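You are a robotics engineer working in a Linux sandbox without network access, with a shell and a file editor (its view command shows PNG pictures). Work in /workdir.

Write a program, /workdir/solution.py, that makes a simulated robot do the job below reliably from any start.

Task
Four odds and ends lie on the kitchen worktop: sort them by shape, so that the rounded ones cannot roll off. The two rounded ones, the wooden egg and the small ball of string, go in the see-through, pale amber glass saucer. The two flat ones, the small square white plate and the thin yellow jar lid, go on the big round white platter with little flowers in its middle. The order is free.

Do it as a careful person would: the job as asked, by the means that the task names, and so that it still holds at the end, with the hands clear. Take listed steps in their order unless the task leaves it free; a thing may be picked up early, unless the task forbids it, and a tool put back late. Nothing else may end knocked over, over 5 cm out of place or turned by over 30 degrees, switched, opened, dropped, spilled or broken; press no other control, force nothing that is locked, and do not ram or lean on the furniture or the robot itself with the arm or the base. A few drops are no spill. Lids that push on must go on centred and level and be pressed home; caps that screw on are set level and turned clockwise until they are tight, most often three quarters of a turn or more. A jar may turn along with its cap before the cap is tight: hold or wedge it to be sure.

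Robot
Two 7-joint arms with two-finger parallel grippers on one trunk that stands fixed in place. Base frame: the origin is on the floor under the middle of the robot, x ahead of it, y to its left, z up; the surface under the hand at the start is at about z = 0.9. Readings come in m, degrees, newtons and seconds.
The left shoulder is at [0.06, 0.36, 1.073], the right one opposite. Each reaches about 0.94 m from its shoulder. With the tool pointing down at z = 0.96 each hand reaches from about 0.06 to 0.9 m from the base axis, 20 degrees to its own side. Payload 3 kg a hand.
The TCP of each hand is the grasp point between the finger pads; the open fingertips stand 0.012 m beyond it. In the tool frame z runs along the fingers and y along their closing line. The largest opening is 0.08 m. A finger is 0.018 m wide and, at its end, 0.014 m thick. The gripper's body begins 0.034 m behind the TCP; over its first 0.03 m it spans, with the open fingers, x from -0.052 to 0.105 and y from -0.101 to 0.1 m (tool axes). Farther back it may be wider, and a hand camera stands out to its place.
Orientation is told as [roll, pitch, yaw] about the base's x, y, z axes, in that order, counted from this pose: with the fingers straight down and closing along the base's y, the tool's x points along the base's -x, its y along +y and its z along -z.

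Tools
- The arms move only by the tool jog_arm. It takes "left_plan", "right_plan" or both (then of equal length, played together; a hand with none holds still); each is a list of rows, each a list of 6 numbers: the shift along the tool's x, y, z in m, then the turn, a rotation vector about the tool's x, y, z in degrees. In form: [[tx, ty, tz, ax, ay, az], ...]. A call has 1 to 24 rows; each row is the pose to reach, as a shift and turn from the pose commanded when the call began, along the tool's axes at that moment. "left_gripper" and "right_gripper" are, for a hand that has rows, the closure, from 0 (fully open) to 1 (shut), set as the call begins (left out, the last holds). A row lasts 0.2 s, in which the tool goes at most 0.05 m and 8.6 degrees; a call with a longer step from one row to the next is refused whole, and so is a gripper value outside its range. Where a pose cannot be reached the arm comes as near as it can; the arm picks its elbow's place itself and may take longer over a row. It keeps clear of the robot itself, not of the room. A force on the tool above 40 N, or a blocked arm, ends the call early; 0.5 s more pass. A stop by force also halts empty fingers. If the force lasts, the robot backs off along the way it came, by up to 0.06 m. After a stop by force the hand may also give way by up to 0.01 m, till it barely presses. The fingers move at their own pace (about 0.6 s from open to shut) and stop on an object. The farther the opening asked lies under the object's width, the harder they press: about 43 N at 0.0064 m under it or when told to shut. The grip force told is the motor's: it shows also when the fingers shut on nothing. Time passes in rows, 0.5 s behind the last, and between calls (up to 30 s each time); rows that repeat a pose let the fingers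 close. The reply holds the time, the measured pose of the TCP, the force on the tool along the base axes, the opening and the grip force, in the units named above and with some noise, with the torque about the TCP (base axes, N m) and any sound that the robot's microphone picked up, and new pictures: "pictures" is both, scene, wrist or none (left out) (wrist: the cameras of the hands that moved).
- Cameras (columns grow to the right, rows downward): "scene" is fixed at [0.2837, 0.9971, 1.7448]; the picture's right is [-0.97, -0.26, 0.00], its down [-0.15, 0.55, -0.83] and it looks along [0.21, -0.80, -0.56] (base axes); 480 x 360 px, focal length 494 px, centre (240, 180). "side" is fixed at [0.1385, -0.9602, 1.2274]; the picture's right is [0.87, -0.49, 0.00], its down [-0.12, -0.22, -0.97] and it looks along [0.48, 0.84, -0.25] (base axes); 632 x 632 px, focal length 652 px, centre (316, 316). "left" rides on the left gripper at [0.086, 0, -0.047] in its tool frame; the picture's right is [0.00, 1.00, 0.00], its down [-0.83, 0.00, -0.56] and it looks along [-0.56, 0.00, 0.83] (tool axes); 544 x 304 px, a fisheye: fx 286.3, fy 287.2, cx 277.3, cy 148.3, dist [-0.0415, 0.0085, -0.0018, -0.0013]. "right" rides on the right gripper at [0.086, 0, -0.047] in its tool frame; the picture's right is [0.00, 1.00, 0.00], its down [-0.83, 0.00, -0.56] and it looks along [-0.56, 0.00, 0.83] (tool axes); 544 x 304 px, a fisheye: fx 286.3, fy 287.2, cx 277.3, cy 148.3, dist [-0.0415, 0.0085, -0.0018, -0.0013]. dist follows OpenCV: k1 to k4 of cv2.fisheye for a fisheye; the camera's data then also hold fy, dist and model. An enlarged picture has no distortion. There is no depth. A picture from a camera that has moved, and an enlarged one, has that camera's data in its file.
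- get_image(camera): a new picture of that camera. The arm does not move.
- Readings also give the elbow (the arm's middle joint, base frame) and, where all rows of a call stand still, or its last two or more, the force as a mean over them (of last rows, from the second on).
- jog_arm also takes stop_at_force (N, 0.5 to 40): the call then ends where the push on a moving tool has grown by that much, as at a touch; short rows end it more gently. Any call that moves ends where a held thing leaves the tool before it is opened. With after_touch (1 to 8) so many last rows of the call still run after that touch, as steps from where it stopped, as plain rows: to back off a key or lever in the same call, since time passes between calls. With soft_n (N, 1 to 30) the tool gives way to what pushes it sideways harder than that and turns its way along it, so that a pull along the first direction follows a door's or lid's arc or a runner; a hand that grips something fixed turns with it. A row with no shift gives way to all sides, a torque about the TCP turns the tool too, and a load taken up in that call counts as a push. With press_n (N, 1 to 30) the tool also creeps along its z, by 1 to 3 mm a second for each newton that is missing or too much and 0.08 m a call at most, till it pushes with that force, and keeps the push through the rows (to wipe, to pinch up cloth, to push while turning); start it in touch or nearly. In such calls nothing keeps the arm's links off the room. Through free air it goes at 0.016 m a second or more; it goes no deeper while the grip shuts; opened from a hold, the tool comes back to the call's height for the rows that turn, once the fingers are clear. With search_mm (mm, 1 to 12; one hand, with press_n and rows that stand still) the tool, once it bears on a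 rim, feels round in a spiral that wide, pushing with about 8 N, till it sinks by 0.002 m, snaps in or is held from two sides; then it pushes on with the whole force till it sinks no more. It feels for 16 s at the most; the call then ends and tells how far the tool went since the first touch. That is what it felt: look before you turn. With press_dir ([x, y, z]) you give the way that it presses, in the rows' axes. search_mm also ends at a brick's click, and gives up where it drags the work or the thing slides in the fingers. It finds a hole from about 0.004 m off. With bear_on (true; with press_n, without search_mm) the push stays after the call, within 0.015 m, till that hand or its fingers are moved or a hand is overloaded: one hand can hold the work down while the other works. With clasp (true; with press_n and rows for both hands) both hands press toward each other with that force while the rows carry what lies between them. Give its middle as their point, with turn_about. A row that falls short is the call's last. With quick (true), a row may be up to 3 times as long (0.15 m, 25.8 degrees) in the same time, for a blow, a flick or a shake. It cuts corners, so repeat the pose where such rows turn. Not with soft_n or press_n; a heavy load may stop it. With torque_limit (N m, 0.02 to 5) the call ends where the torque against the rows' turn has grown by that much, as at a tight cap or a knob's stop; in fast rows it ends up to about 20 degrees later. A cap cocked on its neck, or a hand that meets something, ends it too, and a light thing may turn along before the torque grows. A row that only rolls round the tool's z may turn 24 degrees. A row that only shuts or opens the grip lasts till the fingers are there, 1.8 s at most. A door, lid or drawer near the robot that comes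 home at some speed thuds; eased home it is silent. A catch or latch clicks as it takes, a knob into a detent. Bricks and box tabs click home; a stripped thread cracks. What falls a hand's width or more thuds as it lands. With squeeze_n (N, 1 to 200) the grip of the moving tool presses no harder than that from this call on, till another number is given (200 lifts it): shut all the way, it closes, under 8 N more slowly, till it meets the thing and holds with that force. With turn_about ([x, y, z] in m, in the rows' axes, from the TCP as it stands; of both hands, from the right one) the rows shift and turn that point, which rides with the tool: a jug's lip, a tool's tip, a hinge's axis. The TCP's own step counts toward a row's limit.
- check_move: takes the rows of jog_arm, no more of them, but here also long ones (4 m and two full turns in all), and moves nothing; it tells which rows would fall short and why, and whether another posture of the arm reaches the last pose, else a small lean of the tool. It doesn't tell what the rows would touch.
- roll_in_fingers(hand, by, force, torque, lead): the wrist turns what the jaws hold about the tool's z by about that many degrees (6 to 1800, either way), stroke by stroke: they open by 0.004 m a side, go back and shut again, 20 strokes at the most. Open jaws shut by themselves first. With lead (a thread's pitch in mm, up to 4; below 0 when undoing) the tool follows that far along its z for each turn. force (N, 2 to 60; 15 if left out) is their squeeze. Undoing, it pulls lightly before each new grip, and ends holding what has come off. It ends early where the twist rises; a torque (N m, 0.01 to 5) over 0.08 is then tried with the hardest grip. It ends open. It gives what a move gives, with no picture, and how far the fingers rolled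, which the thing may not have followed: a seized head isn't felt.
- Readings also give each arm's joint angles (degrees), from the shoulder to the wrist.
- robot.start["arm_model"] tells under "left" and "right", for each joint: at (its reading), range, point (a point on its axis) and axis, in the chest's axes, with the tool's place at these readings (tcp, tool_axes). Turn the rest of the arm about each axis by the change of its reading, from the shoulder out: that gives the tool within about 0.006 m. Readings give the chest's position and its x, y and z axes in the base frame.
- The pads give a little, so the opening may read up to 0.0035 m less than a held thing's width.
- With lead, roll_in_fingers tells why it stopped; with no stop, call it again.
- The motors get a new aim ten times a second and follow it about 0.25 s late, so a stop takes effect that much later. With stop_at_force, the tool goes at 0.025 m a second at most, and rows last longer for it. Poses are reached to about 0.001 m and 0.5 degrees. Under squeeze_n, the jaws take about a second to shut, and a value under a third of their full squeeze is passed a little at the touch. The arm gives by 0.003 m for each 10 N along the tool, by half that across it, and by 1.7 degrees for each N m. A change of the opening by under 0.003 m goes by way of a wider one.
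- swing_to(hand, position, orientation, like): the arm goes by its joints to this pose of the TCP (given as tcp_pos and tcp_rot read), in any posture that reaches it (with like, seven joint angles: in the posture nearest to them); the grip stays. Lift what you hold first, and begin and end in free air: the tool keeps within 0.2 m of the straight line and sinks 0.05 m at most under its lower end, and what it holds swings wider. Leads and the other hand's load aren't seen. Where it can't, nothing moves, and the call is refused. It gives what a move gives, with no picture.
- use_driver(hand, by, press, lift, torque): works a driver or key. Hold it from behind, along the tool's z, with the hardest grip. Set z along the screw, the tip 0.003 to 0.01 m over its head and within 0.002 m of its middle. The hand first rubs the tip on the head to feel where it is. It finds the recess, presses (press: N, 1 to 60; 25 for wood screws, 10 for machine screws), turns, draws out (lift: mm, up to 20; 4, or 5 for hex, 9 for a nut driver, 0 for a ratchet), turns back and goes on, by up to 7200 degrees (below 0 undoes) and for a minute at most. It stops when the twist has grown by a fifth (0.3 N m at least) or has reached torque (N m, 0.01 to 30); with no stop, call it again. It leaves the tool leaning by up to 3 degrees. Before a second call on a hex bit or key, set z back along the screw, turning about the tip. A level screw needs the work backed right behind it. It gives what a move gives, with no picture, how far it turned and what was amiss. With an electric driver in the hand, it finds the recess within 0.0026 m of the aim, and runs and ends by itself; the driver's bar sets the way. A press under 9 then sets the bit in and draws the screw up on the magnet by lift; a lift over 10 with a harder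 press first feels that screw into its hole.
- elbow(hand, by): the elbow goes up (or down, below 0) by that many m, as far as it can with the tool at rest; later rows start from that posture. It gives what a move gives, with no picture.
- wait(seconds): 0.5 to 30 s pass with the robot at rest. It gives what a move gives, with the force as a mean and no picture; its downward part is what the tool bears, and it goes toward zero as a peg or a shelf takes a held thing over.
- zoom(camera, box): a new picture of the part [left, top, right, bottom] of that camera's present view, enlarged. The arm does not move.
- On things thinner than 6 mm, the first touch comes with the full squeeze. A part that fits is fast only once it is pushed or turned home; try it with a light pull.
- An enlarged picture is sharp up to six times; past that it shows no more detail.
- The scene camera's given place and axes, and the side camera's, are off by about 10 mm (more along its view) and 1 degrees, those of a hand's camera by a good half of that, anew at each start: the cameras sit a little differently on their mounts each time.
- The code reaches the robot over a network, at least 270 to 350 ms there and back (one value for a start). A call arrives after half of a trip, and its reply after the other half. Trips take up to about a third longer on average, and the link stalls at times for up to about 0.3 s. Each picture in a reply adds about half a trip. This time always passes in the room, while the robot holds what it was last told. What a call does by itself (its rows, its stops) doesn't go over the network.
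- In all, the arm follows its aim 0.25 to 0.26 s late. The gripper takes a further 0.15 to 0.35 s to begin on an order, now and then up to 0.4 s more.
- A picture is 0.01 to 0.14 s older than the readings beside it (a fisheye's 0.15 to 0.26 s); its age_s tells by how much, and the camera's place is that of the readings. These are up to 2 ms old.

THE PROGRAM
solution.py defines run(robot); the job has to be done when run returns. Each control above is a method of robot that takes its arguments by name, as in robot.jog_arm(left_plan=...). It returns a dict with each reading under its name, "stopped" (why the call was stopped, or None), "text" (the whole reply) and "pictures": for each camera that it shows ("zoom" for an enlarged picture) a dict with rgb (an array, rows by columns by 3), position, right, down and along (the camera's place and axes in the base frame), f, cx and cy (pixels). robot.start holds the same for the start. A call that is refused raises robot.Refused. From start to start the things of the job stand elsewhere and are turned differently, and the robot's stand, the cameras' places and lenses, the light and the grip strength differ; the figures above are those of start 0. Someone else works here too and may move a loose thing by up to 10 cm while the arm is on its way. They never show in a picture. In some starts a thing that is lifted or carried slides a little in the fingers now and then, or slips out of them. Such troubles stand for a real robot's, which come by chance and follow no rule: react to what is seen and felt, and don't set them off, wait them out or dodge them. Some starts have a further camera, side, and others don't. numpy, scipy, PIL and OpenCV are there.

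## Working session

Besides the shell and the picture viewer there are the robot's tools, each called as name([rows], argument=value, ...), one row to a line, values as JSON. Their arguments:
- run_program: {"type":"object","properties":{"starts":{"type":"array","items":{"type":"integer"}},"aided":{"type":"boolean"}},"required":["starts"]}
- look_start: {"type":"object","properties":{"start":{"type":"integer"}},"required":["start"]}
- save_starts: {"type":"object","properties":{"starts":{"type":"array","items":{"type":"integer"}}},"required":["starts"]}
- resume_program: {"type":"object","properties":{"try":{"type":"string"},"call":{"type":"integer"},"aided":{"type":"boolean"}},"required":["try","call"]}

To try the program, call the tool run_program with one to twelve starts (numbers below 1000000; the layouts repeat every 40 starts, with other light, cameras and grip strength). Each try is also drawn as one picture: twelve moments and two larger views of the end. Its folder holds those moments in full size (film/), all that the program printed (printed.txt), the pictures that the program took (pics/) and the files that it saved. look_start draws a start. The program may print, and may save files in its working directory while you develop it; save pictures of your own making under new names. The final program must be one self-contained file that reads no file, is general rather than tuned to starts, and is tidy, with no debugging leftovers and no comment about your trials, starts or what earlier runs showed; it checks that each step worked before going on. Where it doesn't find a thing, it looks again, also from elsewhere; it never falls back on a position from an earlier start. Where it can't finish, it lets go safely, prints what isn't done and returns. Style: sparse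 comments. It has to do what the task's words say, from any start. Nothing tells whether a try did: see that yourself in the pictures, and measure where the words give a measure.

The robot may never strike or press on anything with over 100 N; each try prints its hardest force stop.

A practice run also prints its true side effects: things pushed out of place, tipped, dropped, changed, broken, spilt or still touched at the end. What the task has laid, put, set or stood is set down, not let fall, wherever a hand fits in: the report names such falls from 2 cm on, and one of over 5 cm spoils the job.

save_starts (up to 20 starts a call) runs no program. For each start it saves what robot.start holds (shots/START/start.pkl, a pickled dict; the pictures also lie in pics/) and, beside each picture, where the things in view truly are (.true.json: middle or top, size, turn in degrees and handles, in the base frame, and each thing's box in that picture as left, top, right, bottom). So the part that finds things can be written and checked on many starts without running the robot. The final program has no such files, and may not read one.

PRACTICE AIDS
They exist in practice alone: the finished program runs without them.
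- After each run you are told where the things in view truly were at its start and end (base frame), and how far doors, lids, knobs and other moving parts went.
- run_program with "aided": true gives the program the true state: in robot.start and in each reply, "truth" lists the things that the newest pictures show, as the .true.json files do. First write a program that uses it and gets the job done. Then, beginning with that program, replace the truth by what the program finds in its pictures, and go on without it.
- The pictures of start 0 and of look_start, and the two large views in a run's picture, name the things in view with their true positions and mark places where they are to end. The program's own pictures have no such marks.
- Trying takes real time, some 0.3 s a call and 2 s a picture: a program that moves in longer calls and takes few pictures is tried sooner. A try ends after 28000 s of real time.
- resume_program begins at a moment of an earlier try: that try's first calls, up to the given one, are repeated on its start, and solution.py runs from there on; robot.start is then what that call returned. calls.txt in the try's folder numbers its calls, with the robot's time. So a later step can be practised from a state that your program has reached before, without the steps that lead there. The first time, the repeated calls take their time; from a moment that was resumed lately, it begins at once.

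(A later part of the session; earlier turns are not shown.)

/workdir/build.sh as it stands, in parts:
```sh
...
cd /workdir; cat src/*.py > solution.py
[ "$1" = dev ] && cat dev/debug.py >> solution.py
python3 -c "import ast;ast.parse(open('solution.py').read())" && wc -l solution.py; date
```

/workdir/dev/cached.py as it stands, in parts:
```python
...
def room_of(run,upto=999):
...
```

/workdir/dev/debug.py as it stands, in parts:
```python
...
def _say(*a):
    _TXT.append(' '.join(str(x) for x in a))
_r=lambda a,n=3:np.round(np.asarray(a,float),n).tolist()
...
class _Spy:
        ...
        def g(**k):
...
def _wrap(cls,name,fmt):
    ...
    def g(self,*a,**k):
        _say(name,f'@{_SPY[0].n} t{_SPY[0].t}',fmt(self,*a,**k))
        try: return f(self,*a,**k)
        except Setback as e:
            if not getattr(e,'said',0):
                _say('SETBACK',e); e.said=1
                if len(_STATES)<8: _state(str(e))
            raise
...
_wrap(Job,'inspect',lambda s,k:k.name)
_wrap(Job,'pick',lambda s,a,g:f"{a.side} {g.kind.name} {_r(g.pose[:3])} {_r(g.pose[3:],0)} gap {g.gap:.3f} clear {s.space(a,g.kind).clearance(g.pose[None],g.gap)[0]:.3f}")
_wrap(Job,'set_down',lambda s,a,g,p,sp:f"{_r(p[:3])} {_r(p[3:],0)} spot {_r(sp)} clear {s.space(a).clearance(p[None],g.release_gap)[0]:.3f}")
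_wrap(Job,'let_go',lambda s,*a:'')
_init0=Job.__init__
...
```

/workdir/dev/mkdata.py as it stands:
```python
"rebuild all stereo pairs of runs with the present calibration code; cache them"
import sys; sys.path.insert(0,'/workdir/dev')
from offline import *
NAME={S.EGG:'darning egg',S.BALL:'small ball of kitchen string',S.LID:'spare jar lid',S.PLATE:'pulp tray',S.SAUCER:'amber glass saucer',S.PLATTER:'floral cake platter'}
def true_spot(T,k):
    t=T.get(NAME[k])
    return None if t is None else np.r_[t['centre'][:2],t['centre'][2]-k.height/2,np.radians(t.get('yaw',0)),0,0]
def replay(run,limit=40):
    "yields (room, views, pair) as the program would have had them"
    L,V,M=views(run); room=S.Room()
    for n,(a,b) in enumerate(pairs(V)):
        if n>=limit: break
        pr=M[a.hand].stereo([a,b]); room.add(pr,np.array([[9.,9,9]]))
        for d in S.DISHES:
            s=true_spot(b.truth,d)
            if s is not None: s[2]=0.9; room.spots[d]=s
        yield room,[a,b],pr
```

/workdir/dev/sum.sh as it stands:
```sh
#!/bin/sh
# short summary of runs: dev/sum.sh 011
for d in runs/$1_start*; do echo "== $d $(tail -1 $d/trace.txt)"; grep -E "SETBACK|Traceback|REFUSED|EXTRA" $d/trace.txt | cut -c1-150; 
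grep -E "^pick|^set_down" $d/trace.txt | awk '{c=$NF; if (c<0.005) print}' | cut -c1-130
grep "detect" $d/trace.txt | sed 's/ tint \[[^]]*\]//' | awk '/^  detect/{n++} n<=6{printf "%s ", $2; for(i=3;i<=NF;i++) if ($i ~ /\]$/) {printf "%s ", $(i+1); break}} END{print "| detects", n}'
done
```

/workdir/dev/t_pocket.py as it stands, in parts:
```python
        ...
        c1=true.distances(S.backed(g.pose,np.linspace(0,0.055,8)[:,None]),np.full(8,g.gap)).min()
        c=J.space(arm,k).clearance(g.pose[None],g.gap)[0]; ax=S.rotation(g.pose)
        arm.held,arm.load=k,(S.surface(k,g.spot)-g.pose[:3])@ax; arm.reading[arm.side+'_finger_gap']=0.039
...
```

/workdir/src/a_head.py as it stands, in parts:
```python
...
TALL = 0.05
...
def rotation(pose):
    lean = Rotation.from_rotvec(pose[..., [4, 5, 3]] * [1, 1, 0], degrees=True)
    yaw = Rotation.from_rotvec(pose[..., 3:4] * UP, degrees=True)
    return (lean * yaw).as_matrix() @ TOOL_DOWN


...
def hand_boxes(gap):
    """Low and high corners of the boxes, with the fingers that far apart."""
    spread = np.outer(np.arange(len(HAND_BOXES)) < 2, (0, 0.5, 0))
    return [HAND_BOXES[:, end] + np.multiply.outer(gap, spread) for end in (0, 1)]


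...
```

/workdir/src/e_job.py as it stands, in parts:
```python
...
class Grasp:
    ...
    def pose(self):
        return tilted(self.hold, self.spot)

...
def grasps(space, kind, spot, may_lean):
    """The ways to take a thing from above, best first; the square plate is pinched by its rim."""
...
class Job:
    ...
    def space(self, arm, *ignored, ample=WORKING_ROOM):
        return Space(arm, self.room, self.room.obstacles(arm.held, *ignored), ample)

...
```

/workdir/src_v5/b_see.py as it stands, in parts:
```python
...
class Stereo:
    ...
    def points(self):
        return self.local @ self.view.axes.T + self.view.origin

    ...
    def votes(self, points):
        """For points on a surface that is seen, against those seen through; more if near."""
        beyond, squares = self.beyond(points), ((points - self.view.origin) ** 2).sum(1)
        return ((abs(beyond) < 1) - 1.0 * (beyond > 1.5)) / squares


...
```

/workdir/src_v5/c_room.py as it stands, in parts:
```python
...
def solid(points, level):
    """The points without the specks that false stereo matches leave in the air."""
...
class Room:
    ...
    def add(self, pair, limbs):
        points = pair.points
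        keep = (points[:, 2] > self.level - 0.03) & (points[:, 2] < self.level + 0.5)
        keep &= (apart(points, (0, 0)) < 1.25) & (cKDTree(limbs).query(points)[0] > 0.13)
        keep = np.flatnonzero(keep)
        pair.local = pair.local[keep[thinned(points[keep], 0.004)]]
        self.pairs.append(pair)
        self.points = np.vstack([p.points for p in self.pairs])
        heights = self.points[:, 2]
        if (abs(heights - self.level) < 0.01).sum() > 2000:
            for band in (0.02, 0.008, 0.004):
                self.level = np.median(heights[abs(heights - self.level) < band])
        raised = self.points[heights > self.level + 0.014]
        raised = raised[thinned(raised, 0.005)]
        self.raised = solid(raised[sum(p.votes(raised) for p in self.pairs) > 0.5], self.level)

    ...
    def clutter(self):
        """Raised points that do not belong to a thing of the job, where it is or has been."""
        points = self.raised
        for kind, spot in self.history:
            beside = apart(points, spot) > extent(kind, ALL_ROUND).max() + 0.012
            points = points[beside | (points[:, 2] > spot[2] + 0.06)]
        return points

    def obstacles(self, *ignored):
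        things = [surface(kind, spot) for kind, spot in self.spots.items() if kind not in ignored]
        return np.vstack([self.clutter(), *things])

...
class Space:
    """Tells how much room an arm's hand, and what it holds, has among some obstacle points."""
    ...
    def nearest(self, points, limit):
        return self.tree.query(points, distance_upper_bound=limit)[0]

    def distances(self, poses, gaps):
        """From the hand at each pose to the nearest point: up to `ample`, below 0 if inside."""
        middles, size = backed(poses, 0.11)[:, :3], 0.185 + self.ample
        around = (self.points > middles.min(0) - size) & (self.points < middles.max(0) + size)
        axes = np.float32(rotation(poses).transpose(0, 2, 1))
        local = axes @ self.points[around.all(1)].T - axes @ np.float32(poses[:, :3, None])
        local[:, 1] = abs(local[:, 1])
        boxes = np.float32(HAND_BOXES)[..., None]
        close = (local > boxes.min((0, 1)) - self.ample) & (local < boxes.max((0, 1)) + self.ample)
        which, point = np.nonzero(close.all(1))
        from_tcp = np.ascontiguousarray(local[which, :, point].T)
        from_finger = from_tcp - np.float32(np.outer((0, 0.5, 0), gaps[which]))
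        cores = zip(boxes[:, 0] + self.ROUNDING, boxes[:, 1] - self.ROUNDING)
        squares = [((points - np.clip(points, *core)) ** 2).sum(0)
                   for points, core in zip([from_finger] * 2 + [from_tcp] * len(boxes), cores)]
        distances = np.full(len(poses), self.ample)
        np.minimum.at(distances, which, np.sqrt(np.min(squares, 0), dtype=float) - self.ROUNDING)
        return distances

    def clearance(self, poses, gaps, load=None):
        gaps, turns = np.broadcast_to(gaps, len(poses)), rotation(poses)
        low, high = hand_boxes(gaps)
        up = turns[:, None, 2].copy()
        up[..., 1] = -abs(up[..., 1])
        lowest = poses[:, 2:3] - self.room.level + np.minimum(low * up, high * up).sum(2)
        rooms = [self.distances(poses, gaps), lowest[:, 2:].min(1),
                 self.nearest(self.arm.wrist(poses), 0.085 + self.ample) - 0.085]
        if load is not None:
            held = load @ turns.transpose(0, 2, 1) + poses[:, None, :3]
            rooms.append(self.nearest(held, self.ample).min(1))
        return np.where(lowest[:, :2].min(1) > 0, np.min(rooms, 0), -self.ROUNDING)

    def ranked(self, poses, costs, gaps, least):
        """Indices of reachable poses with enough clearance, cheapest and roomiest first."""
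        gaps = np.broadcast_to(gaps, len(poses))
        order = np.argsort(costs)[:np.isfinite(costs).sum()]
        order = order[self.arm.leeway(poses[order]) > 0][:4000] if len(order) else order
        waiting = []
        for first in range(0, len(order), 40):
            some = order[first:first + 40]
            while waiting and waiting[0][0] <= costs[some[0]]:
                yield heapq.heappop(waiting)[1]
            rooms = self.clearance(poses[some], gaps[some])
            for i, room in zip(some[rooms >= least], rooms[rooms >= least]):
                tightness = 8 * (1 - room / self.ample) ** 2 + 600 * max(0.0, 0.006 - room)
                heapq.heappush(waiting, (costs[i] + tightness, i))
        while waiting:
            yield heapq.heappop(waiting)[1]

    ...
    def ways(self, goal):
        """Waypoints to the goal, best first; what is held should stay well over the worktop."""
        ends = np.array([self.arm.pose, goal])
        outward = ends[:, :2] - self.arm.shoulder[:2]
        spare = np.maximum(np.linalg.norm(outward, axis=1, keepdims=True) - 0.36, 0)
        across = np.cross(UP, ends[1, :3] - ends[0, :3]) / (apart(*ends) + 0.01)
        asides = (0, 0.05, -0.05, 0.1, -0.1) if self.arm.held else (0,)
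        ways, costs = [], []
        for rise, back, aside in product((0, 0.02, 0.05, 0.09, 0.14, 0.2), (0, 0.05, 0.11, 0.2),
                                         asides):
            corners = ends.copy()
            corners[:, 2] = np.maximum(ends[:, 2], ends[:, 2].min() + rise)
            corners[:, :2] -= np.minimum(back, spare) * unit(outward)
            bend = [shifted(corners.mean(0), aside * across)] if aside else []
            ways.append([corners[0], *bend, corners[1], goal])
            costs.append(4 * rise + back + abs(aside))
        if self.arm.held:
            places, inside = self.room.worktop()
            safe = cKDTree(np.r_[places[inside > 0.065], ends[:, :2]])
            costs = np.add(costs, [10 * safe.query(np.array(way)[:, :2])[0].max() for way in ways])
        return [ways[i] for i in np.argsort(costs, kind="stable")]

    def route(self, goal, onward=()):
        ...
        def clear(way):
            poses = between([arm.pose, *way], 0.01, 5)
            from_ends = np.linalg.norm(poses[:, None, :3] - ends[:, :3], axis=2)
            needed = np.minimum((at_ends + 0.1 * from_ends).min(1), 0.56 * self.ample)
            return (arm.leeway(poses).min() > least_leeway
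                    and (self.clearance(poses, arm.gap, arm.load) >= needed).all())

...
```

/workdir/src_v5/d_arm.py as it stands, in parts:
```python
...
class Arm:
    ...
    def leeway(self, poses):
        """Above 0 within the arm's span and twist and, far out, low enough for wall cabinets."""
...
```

```bash
cd /workdir && python3 - <<'EOF'
p='src/c_room.py'; s=open(p).read()
def rep(a,b):
    global s
    assert s.count(a)==1,a
    s=s.replace(a,b)
rep('''        """From the hand at each pose to the nearest point: up to `ample`, below 0 if inside."""
''','''        """From the hand at each pose to the nearest low and tall point; below 0 if inside."""
''')
rep('''        axes = np.float32(rotation(poses).transpose(0, 2, 1))
        local = axes @ self.points[around.all(1)].T - axes @ np.float32(poses[:, :3, None])
''','''        near, axes = self.points[around.all(1)], np.float32(rotation(poses).transpose(0, 2, 1))
        local = axes @ near.T - axes @ np.float32(poses[:, :3, None])
''')
rep('''        distances = np.full(len(poses), self.ample)
        np.minimum.at(distances, which, np.sqrt(np.min(squares, 0), dtype=float) - self.ROUNDING)
        return distances

    def clearance(self, poses, gaps, load=None):
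''','''        distances = np.full((2, len(poses)), self.ample)
        tall = np.int32(near[point, 2] > self.room.level + TALL)
        np.minimum.at(distances, (tall, which),
                      np.sqrt(np.min(squares, 0), dtype=float) - self.ROUNDING)
        return distances

    def clearance(self, poses, gaps, load=None):
        """For each pose, the room to low things and to tall ones, up to `ample`."""
''')
rep('''        rooms = [self.distances(poses, gaps), lowest[:, 2:].min(1),
                 self.nearest(self.arm.wrist(poses), 0.085 + self.ample) - 0.085]
        if load is not None:
            held = load @ turns.transpose(0, 2, 1) + poses[:, None, :3]
            rooms.append(self.nearest(held, self.ample).min(1))
        return np.where(lowest[:, :2].min(1) > 0, np.min(rooms, 0), -self.ROUNDING)
''','''        below, beside = self.distances(poses, gaps)
        below = np.minimum(below, lowest[:, 2:].min(1))
        below[lowest[:, :2].min(1) <= 0] = -self.ROUNDING
        if load is not None:
            held = load @ turns.transpose(0, 2, 1) + poses[:, None, :3]
            below = np.minimum(below, self.nearest(held, self.ample).min(1))
        wrist = self.nearest(self.arm.wrist(poses), 0.085 + self.ample) - 0.085
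        return np.c_[below, np.minimum(beside, wrist)]
''')
rep('''            for i, room in zip(some[rooms >= least], rooms[rooms >= least]):
                tightness = 8 * (1 - room / self.ample) ** 2 + 600 * max(0.0, 0.006 - room)
                heapq.heappush(waiting, (costs[i] + tightness, i))
''','''            tightness = 8 * (1 - rooms / self.ample) ** 2 + 600 * np.maximum(0, 0.006 - rooms)
            for j in np.flatnonzero(rooms.min(1) >= least):
                heapq.heappush(waiting, (costs[some[j]] + tightness[j].sum(), some[j]))
''')
rep('''            from_ends = np.linalg.norm(poses[:, None, :3] - ends[:, :3], axis=2)
''','''            from_ends = np.linalg.norm(poses[:, None, :3] - ends[:, :3], axis=2, keepdims=True)
''')
rep("costs.append(4 * rise + back + abs(aside))","costs.append(6 * rise + back + abs(aside))")
open(p,'w').write(s)
s=open('dev/debug.py').read()
s=s.replace("clear {s.space(a,g.kind).clearance(g.pose[None],g.gap)[0]:.3f}","clear {_r(s.space(a,g.kind).clearance(g.pose[None],g.gap)[0])}").replace("clear {s.space(a).clearance(p[None],g.release_gap)[0]:.3f}","clear {_r(s.space(a).clearance(p[None],g.release_gap)[0])}")
s=s.replace("_wrap(Job,'let_go'","""_look0=Job.look
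def _look(self,target,size,angle,rise=0.0):
    v=_look0(self,target,size,angle,rise)
    if rise or not v: _say('  scout' if rise else '  nolook',_r(target[:2]),[x.id for x in v],[_r(a.pose,2) for a in self.arms if not a.parked])
    return v
Job.look=_look
_wrap(Job,'let_go'""")
open('dev/debug.py','w').write(s)
s=open('dev/t_plan.py').read()
s=s.replace("c{c*1000:.0f}/{c2*1000:.0f}","c{c[0]*1000:.0f},{c[1]*1000:.0f}/{c2[0]*1000:.0f},{c2[1]*1000:.0f}")
open('dev/t_plan.py','w').write(s)
s=open('dev/t_pocket.py').read()
s=s.replace("g.gap)[0]; ax","g.gap).min(); ax")
open('dev/t_pocket.py','w').write(s)
s=open('dev/sum.sh').read()
s=s.replace("""awk '{c=$NF; if (c<0.005) print}'""","""tr -d '[],' | awk '{if ($NF<0.012 || $(NF-1)<0.003) print}'""")
open('dev/sum.sh','w').write(s)
EOF
(python3 dev/t_plan.py $(seq 0 19) dev/cache/refcloud.pkl > /tmp/p1.log 2>&1 &); python3 dev/t_plan.py $(seq 20 39) dev/cache/refcloud.pkl > /tmp/p2.log 2>&1; sleep 25; cat /tmp/p1.log /tmp/p2.log | sed 's/squ:[^|]*| //; s/yel:l\*[^|]*| //; s/ BEND//g' | cut -c1-150; cd dev; python3 t_pocket.py  013_start112:15 013_start112:19 013_start72:15 013_start72:19 013_start50:21 013_start50:25 | cut -c1-100
```

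```text
0 yel:r y44 l0 c25,25/16,25 | woo:r y-4 l0 c25,13/9,25 e93 | bal:r y-27 l24 c13,18/6,25 e101 6.5s
1 yel:l y47 l0 c25,25/14,14 e146 | woo:l y-44 l0 c25,25/7,25 | bal:l y6 l0 c25,25/8,25 up20 4.1s
2 yel:r y44 l0 c25,25/16,25 | woo:r y45 l0 c25,25/8,25 | bal:r y-27 l18 c19,24/7,25 e74 7.1s
3 yel:r y44 l0 c25,25/16,19 | woo:r y42 l0 c19,25/7,25 | bal:r y50 l6 c25,25/7,25 e55 7.2s
4 yel:r y44 l0 c25,25/16,25 e87 | woo:r y-50 l6 c24,25/7,25 | bal:r y11 l6 c25,25/8,25 e121 8.8s
5 yel:r y38 l0 c23,25/13,25 e87 | woo:r y83 l0 c25,25/7,25 | bal:r y16 l24 c22,20/8,25 e75 4.7s
6 yel:r y44 l0 c25,25/16,19 e53 | woo:r y-27 l0 c14,25/9,25 | bal:r y-44 l24 c8,22/7,25 4.5s
7 yel:r y44 l0 c25,25/16,25 e87 | woo:r y-18 l0 c17,25/8,25 | bal:r y43 l0 c25,25/7,25 4.9s
8 yel:r y44 l0 c25,25/16,19 | woo:r y58 l6 c17,25/7,25 | bal:r y-44 l24 c15,19/8,25 up20 7.2s
9 yel:r y44 l0 c25,25/16,19 e86 | woo:r y16 l0 c19,25/7,25 | bal:r y-21 l12 c25,25/7,25 up20 6.4s
10 yel:r y44 l0 c25,25/16,25 | woo:r y95 l0 c25,25/11,25 e140 | bal:r y-23 l34 c12,18/10,25 up20 e103 6.1s
11 yel:r y38 l0 c25,25/13,21 | woo:r y191 l36 c7,14/5,25 | bal:r y8 l24 c25,24/8,25 e145 6.2s
12 yel:r y41 l0 c25,25/14,25 e78 | woo:r y80 l0 c25,25/7,25 | bal:r y10 l12 c25,25/7,25 3.6s
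13 yel:r y44 l0 c25,25/16,19 e87 | woo:r y86 l0 c25,25/4,25 | bal:r y12 l12 c25,25/7,25 e86 5.1s
14 yel:r y46 l0 c25,25/16,25 up20 | woo:r y10 l0 c25,25/7,25 | bal:r y83 l6 c25,24/8,25 e67 5.7s
15 yel:r y45 l0 c25,25/17,19 e67 | woo:r y89 l0 c25,25/3,25 | bal:r y11 l12 c25,25/7,25 3.9s
16 yel:r y44 l0 c25,25/16,19 | woo:r y71 l0 c25,25/7,25 | bal:r y-27 l24 c17,18/7,25 e68 4.8s
17 yel:r y45 l0 c25,25/17,25 e78 | woo:r y0 l0 c25,25/8,25 | bal:r y95 l6 c25,24/7,25 e103 6.0s
18 yel:r y17 l0 c24,25/16,19 e77 | woo:r y-5 l0 c17,25/7,25 | bal:r y41 l0 c25,22/7,25 up20 3.7s
19 yel:r y35 l0 c25,25/14,20 e94 | woo:r y-81 l0 c25,25/4,25 | bal:r y57 l6 c25,22/7,25 3.8s
20 yel:r y44 l0 c25,25/16,19 up20 | woo:r y75 l6 c15,25/7,25 | bal:r y11 l0 c25,25/7,25 e81 7.0s
21 yel:r y44 l0 c25,25/16,25 up20 | woo:r y56 l0 c17,25/9,25 | bal:r y29 l0 c25,23/8,25 6.7s
22 yel:r y37 l0 c25,23/12,22 | woo:r y-16 l24 c8,16/6,25 up20 | bal:r y11 l0 c25,25/7,25 e81 7.8s
23 yel:r y40 l0 c25,25/14,21 | woo:r y38 l0 c22,25/11,25 | bal:r y9 l24 c23,25/6,25 e45 5.7s
24 yel:l y64 l0 c25,25/14,25 up20 | woo:l y2 l12 c18,25/7,25 | bal:l y4 l0 c25,25/7,25 6.4s
25 yel:r y44 l0 c25,25/16,19 e87 | woo:r y36 l0 c16,25/11,25 | bal:r y53 l0 c25,23/6,25 5.8s
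26 yel:r y42 l0 c25,25/14,25 | woo:r y52 l6 c24,25/7,25 | bal:r y4 l0 c25,21/7,25 e81 4.4s
27 yel:r y44 l0 c25,25/16,19 | woo:r y-60 l6 c21,25/7,25 | bal:r y6 l6 c25,25/7,25 e148 7.3s
28 yel:r y21 l0 c25,25/13,25 | woo:r y42 l0 c16,25/9,25 up20 | bal:r y22 l0 c25,25/8,25 5.8s
29 yel:r y40 l0 c25,25/14,21 e108 | woo:r y96 l0 c25,25/4,25 | bal:r y11 l12 c25,25/7,25 e88 3.9s
30 yel:r y44 l0 c25,25/16,19 up20 | woo:r y95 l0 c25,25/4,25 | bal:r y-32 l6 c25,25/7,25 up20 5.6s
31 yel:r y44 l0 c25,25/16,19 e87 | woo:r y70 l0 c22,25/7,25 | bal:r y-25 l6 c25,25/7,25 e99 5.4s
32 yel:r y23 l0 c25,25/13,25 | woo:r y-30 l0 c18,25/8,25 e100 | bal:r y58 l34 c15,15/11,25 5.0s
33 yel:r y42 l0 c25,25/15,25 e70 | woo:r y43 l0 c25,25/7,25 | bal:r y5 l6 c25,25/7,25 e50 5.3s
34 yel:r y42 l0 c25,25/15,20 e53 | woo:r y60 l0 c19,25/4,25 | bal:r y7 l6 c25,25/7,25 e81 3.8s
35 yel:r y38 l0 c25,25/13,21 | woo:r y180 l30 c20,15/9,25 | bal:r y9 l18 c25,25/8,25 6.2s
36 yel:r y8 l0 c23,25/13,25 e88 | woo:r y97 l0 c25,25/3,25 | bal:r y83 l12 c25,25/8,25 e83 5.0s
37 yel:l y85 l0 c25,25/14,25 up20 | woo:l y-18 l0 c23,20/4,25 up20 | bal:l y31 l0 c25,25/8,25 3.8s
38 yel:r y43 l0 c25,25/16,19 e98 | woo:r y83 l0 c22,25/4,25 | bal:r y50 l0 c25,23/7,25 3.4s
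39 yel:r y45 l0 c25,25/17,25 | woo:r y66 l0 c25,25/3,25 e138 | bal:r y-32 l12 c25,20/7,25 up20 e107 3.9s
013_start112:15 right [-32.0, -2.0, -34.0] map 3 true: in 17 grasp 5 carry 20 [[0.89, -0.15, 1.0], [
013_start112:15 right [-24.0, 2.0, -34.0] map -1 true: in 17 grasp 4 carry 22 [[0.89, -0.16, 1.0], [
013_start112:19 right [-32.0, -2.0, -34.0] map 6 true: in 17 grasp 5 carry 20 [[0.89, -0.15, 1.0], [
013_start112:19 right [-24.0, 2.0, -34.0] map 6 true: in 17 grasp 4 carry 22 [[0.89, -0.16, 1.0], [0
013_start72:15 right [-24.0, 2.0, -34.0] map 5 true: in 17 grasp 4 carry 22 [[0.89, -0.16, 1.0], [0.
013_start72:15 right [-32.0, -2.0, -34.0] map 4 true: in 17 grasp 5 carry 20 [[0.89, -0.15, 1.0], [0
013_start72:19 right [-32.0, -2.0, -34.0] map 7 true: in 17 grasp 5 carry 20 [[0.89, -0.15, 1.0], [0
013_start72:19 right [-24.0, 2.0, -34.0] map 5 true: in 17 grasp 4 carry 22 [[0.89, -0.16, 1.0], [0.
013_start50:21 right [-23.0, 3.0, -34.0] map 12 true: in 25 grasp -4 carry 11 [[0.84, -0.16, 0.98], 
013_start50:21 right [-16.0, 7.0, -33.0] map 12 true: in 26 grasp -2 carry 13 [[0.84, -0.16, 0.98], 
013_start50:25 right [-23.0, 3.0, -34.0] map 12 true: in 25 grasp -4 carry 20 [[0.84, -0.16, 1.0], [
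013_start50:25 right [-16.0, 7.0, -33.0] map 9 true: in 26 grasp -2 carry 18 [[0.84, -0.16, 1.0], [0
```

```bash
cd /workdir/dev && cat > t_p3.py <<'EOF'
from cached import *
J,T=job(32,'/workdir/dev/cache/refcloud.pkl'); J.room.raised=S.solid(J.room.raised,0.9)
for k in (S.PLATE,S.LID,S.EGG): J.room.spots.pop(k)
arm=J.arms[1]; g=next(S.grasps(J.space(arm,S.BALL),S.BALL,J.room.spots[S.BALL],True)); pose=g.pose; print(pose.round(3),arm.leeway(pose))
ax=S.rotation(pose); lo,hi=S.hand_boxes(0.059)
for run in ('013_start112','013_start72'):
    room=room_of(run,19)
    for k in (S.PLATE,S.LID,S.EGG,S.BALL): room.spots.pop(k)
    P=room.obstacles()
    q=(P-pose[:3])@ax; q[:,1]=abs(q[:,1])
    d=np.array([np.linalg.norm(q-np.clip(q,l,h),axis=1) for l,h in zip(lo,hi)]); j=np.argsort(d.min(0))[[0,3,10]]
    print(run,[(int(d[:,i].argmin()),float(d[:,i].min().round(3)),P[i].round(3).tolist()) for i in j], S.Space(arm,room,P,0.025).clearance(pose[None],0.059))
EOF
python3 t_p3.py
```

```text
[  0.923  -0.155   0.929  58.364  17.15  -29.358] 0.19544611980426563
013_start112 [(0, 0.0, [0.955, -0.174, 0.929]), (0, 0.0, [0.951, -0.172, 0.932]), (3, 0.022, [0.866, -0.073, 0.996])] [[-0.0030988   0.01922737]]
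013_start72 [(0, 0.0, [0.951, -0.172, 0.93]), (3, 0.018, [0.86, -0.074, 0.994]), (0, 0.024, [0.981, -0.192, 0.925])] [[-0.0046109   0.01838676]]
```

```bash
cd /workdir && python3 - <<'EOF'
p='src/c_room.py'; s=open(p).read()
def rep(a,b):
    global s
    assert s.count(a)==1,a
    s=s.replace(a,b)
rep("self.raised = solid(raised[sum(p.votes(raised) for p in self.pairs) > 0.5], self.level)","self.raised = raised[sum(p.votes(raised) for p in self.pairs) > 0.5]")
rep('''(points[:, 2] > spot[2] + 0.06)]
        return points
''','''(points[:, 2] > spot[2] + 0.06)]
        return solid(points, self.level)
''')
open(p,'w').write(s)
EOF
cd dev; python3 t_p3.py;  python3 t_pocket.py  013_start112:15 013_start112:19 013_start72:15 013_start72:19 013_start50:21 013_start50:25 | cut -c1-190; cd ..; ./build.sh dev
```

```text
[  0.923  -0.155   0.929  58.364  17.15  -29.358] 0.19544611980426563
013_start112 [(3, 0.019, [0.863, -0.074, 0.995]), (3, 0.022, [0.87, -0.064, 0.977]), (3, 0.025, [0.87, -0.069, 0.993])] [[0.01469305 0.01922737]]
013_start72 [(3, 0.018, [0.86, -0.074, 0.994]), (3, 0.021, [0.862, -0.073, 0.997]), (3, 0.024, [0.867, -0.072, 0.997])] [[0.01446026 0.01838676]]
013_start112:15 right [-24.0, 2.0, -34.0] map 9 true: in 17 grasp 4 carry 22 [[0.89, -0.16, 1.0], [0.74, -0.09, 1.0], [0.66, 0.04, 1.0], [0.66, 0.04, 0.98]] 1.7s
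013_start112:15 right [-32.0, -2.0, -34.0] map 6 true: in 17 grasp 5 carry 20 [[0.89, -0.15, 1.0], [0.74, -0.09, 1.0], [0.65, 0.06, 1.0], [0.65, 0.06, 0.98]] 2.8s
013_start112:19 right [208.0, 23.0, -42.0] map 10 true: in 34 grasp 6 carry 39 [[0.88, -0.18, 0.97], [0.65, 0.06, 0.97], [0.65, 0.06, 0.97]] 1.5s
013_start112:19 right [58.0, 17.0, -29.0] map 15 true: in 41 grasp -3 carry 26 [[0.9, -0.17, 0.98], [0.67, 0.04, 0.98], [0.67, 0.04, 0.98]] 2.6s
013_start72:15 right [-24.0, 2.0, -34.0] map 5 true: in 17 grasp 4 carry 22 [[0.89, -0.16, 1.0], [0.74, -0.09, 1.0], [0.66, 0.04, 1.0], [0.66, 0.04, 0.98]] 1.5s
013_start72:15 right [-32.0, -2.0, -34.0] map 4 true: in 17 grasp 5 carry 20 [[0.89, -0.15, 1.0], [0.74, -0.09, 1.0], [0.65, 0.06, 1.0], [0.65, 0.06, 0.98]] 2.5s
013_start72:19 right [208.0, 23.0, -42.0] map 10 true: in 34 grasp 6 carry 39 [[0.88, -0.18, 0.97], [0.65, 0.06, 0.97], [0.65, 0.06, 0.97]] 1.4s
013_start72:19 right [58.0, 17.0, -29.0] map 14 true: in 41 grasp -3 carry 26 [[0.9, -0.17, 0.98], [0.67, 0.04, 0.98], [0.67, 0.04, 0.98]] 2.4s
013_start50:21 right [-23.0, 3.0, -34.0] map 12 true: in 25 grasp -4 carry 11 [[0.84, -0.16, 0.98], [0.59, -0.07, 0.98], [0.64, -0.04, 0.98]] 2.0s
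013_start50:21 right [-16.0, 7.0, -33.0] map 12 true: in 26 grasp -2 carry 13 [[0.84, -0.16, 0.98], [0.6, -0.08, 0.98], [0.65, -0.05, 0.98]] 3.1s
013_start50:25 right [-23.0, 3.0, -34.0] map 12 true: in 25 grasp -4 carry 20 [[0.84, -0.16, 1.0], [0.59, -0.07, 1.0], [0.64, -0.04, 0.98]] 2.7s
013_start50:25 right [-16.0, 7.0, -33.0] map 9 true: in 26 grasp -2 carry 18 [[0.84, -0.16, 1.0], [0.6, -0.08, 1.0], [0.65, -0.05, 0.98]] 4.4s
1486 solution.py
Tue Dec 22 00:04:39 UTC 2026
```

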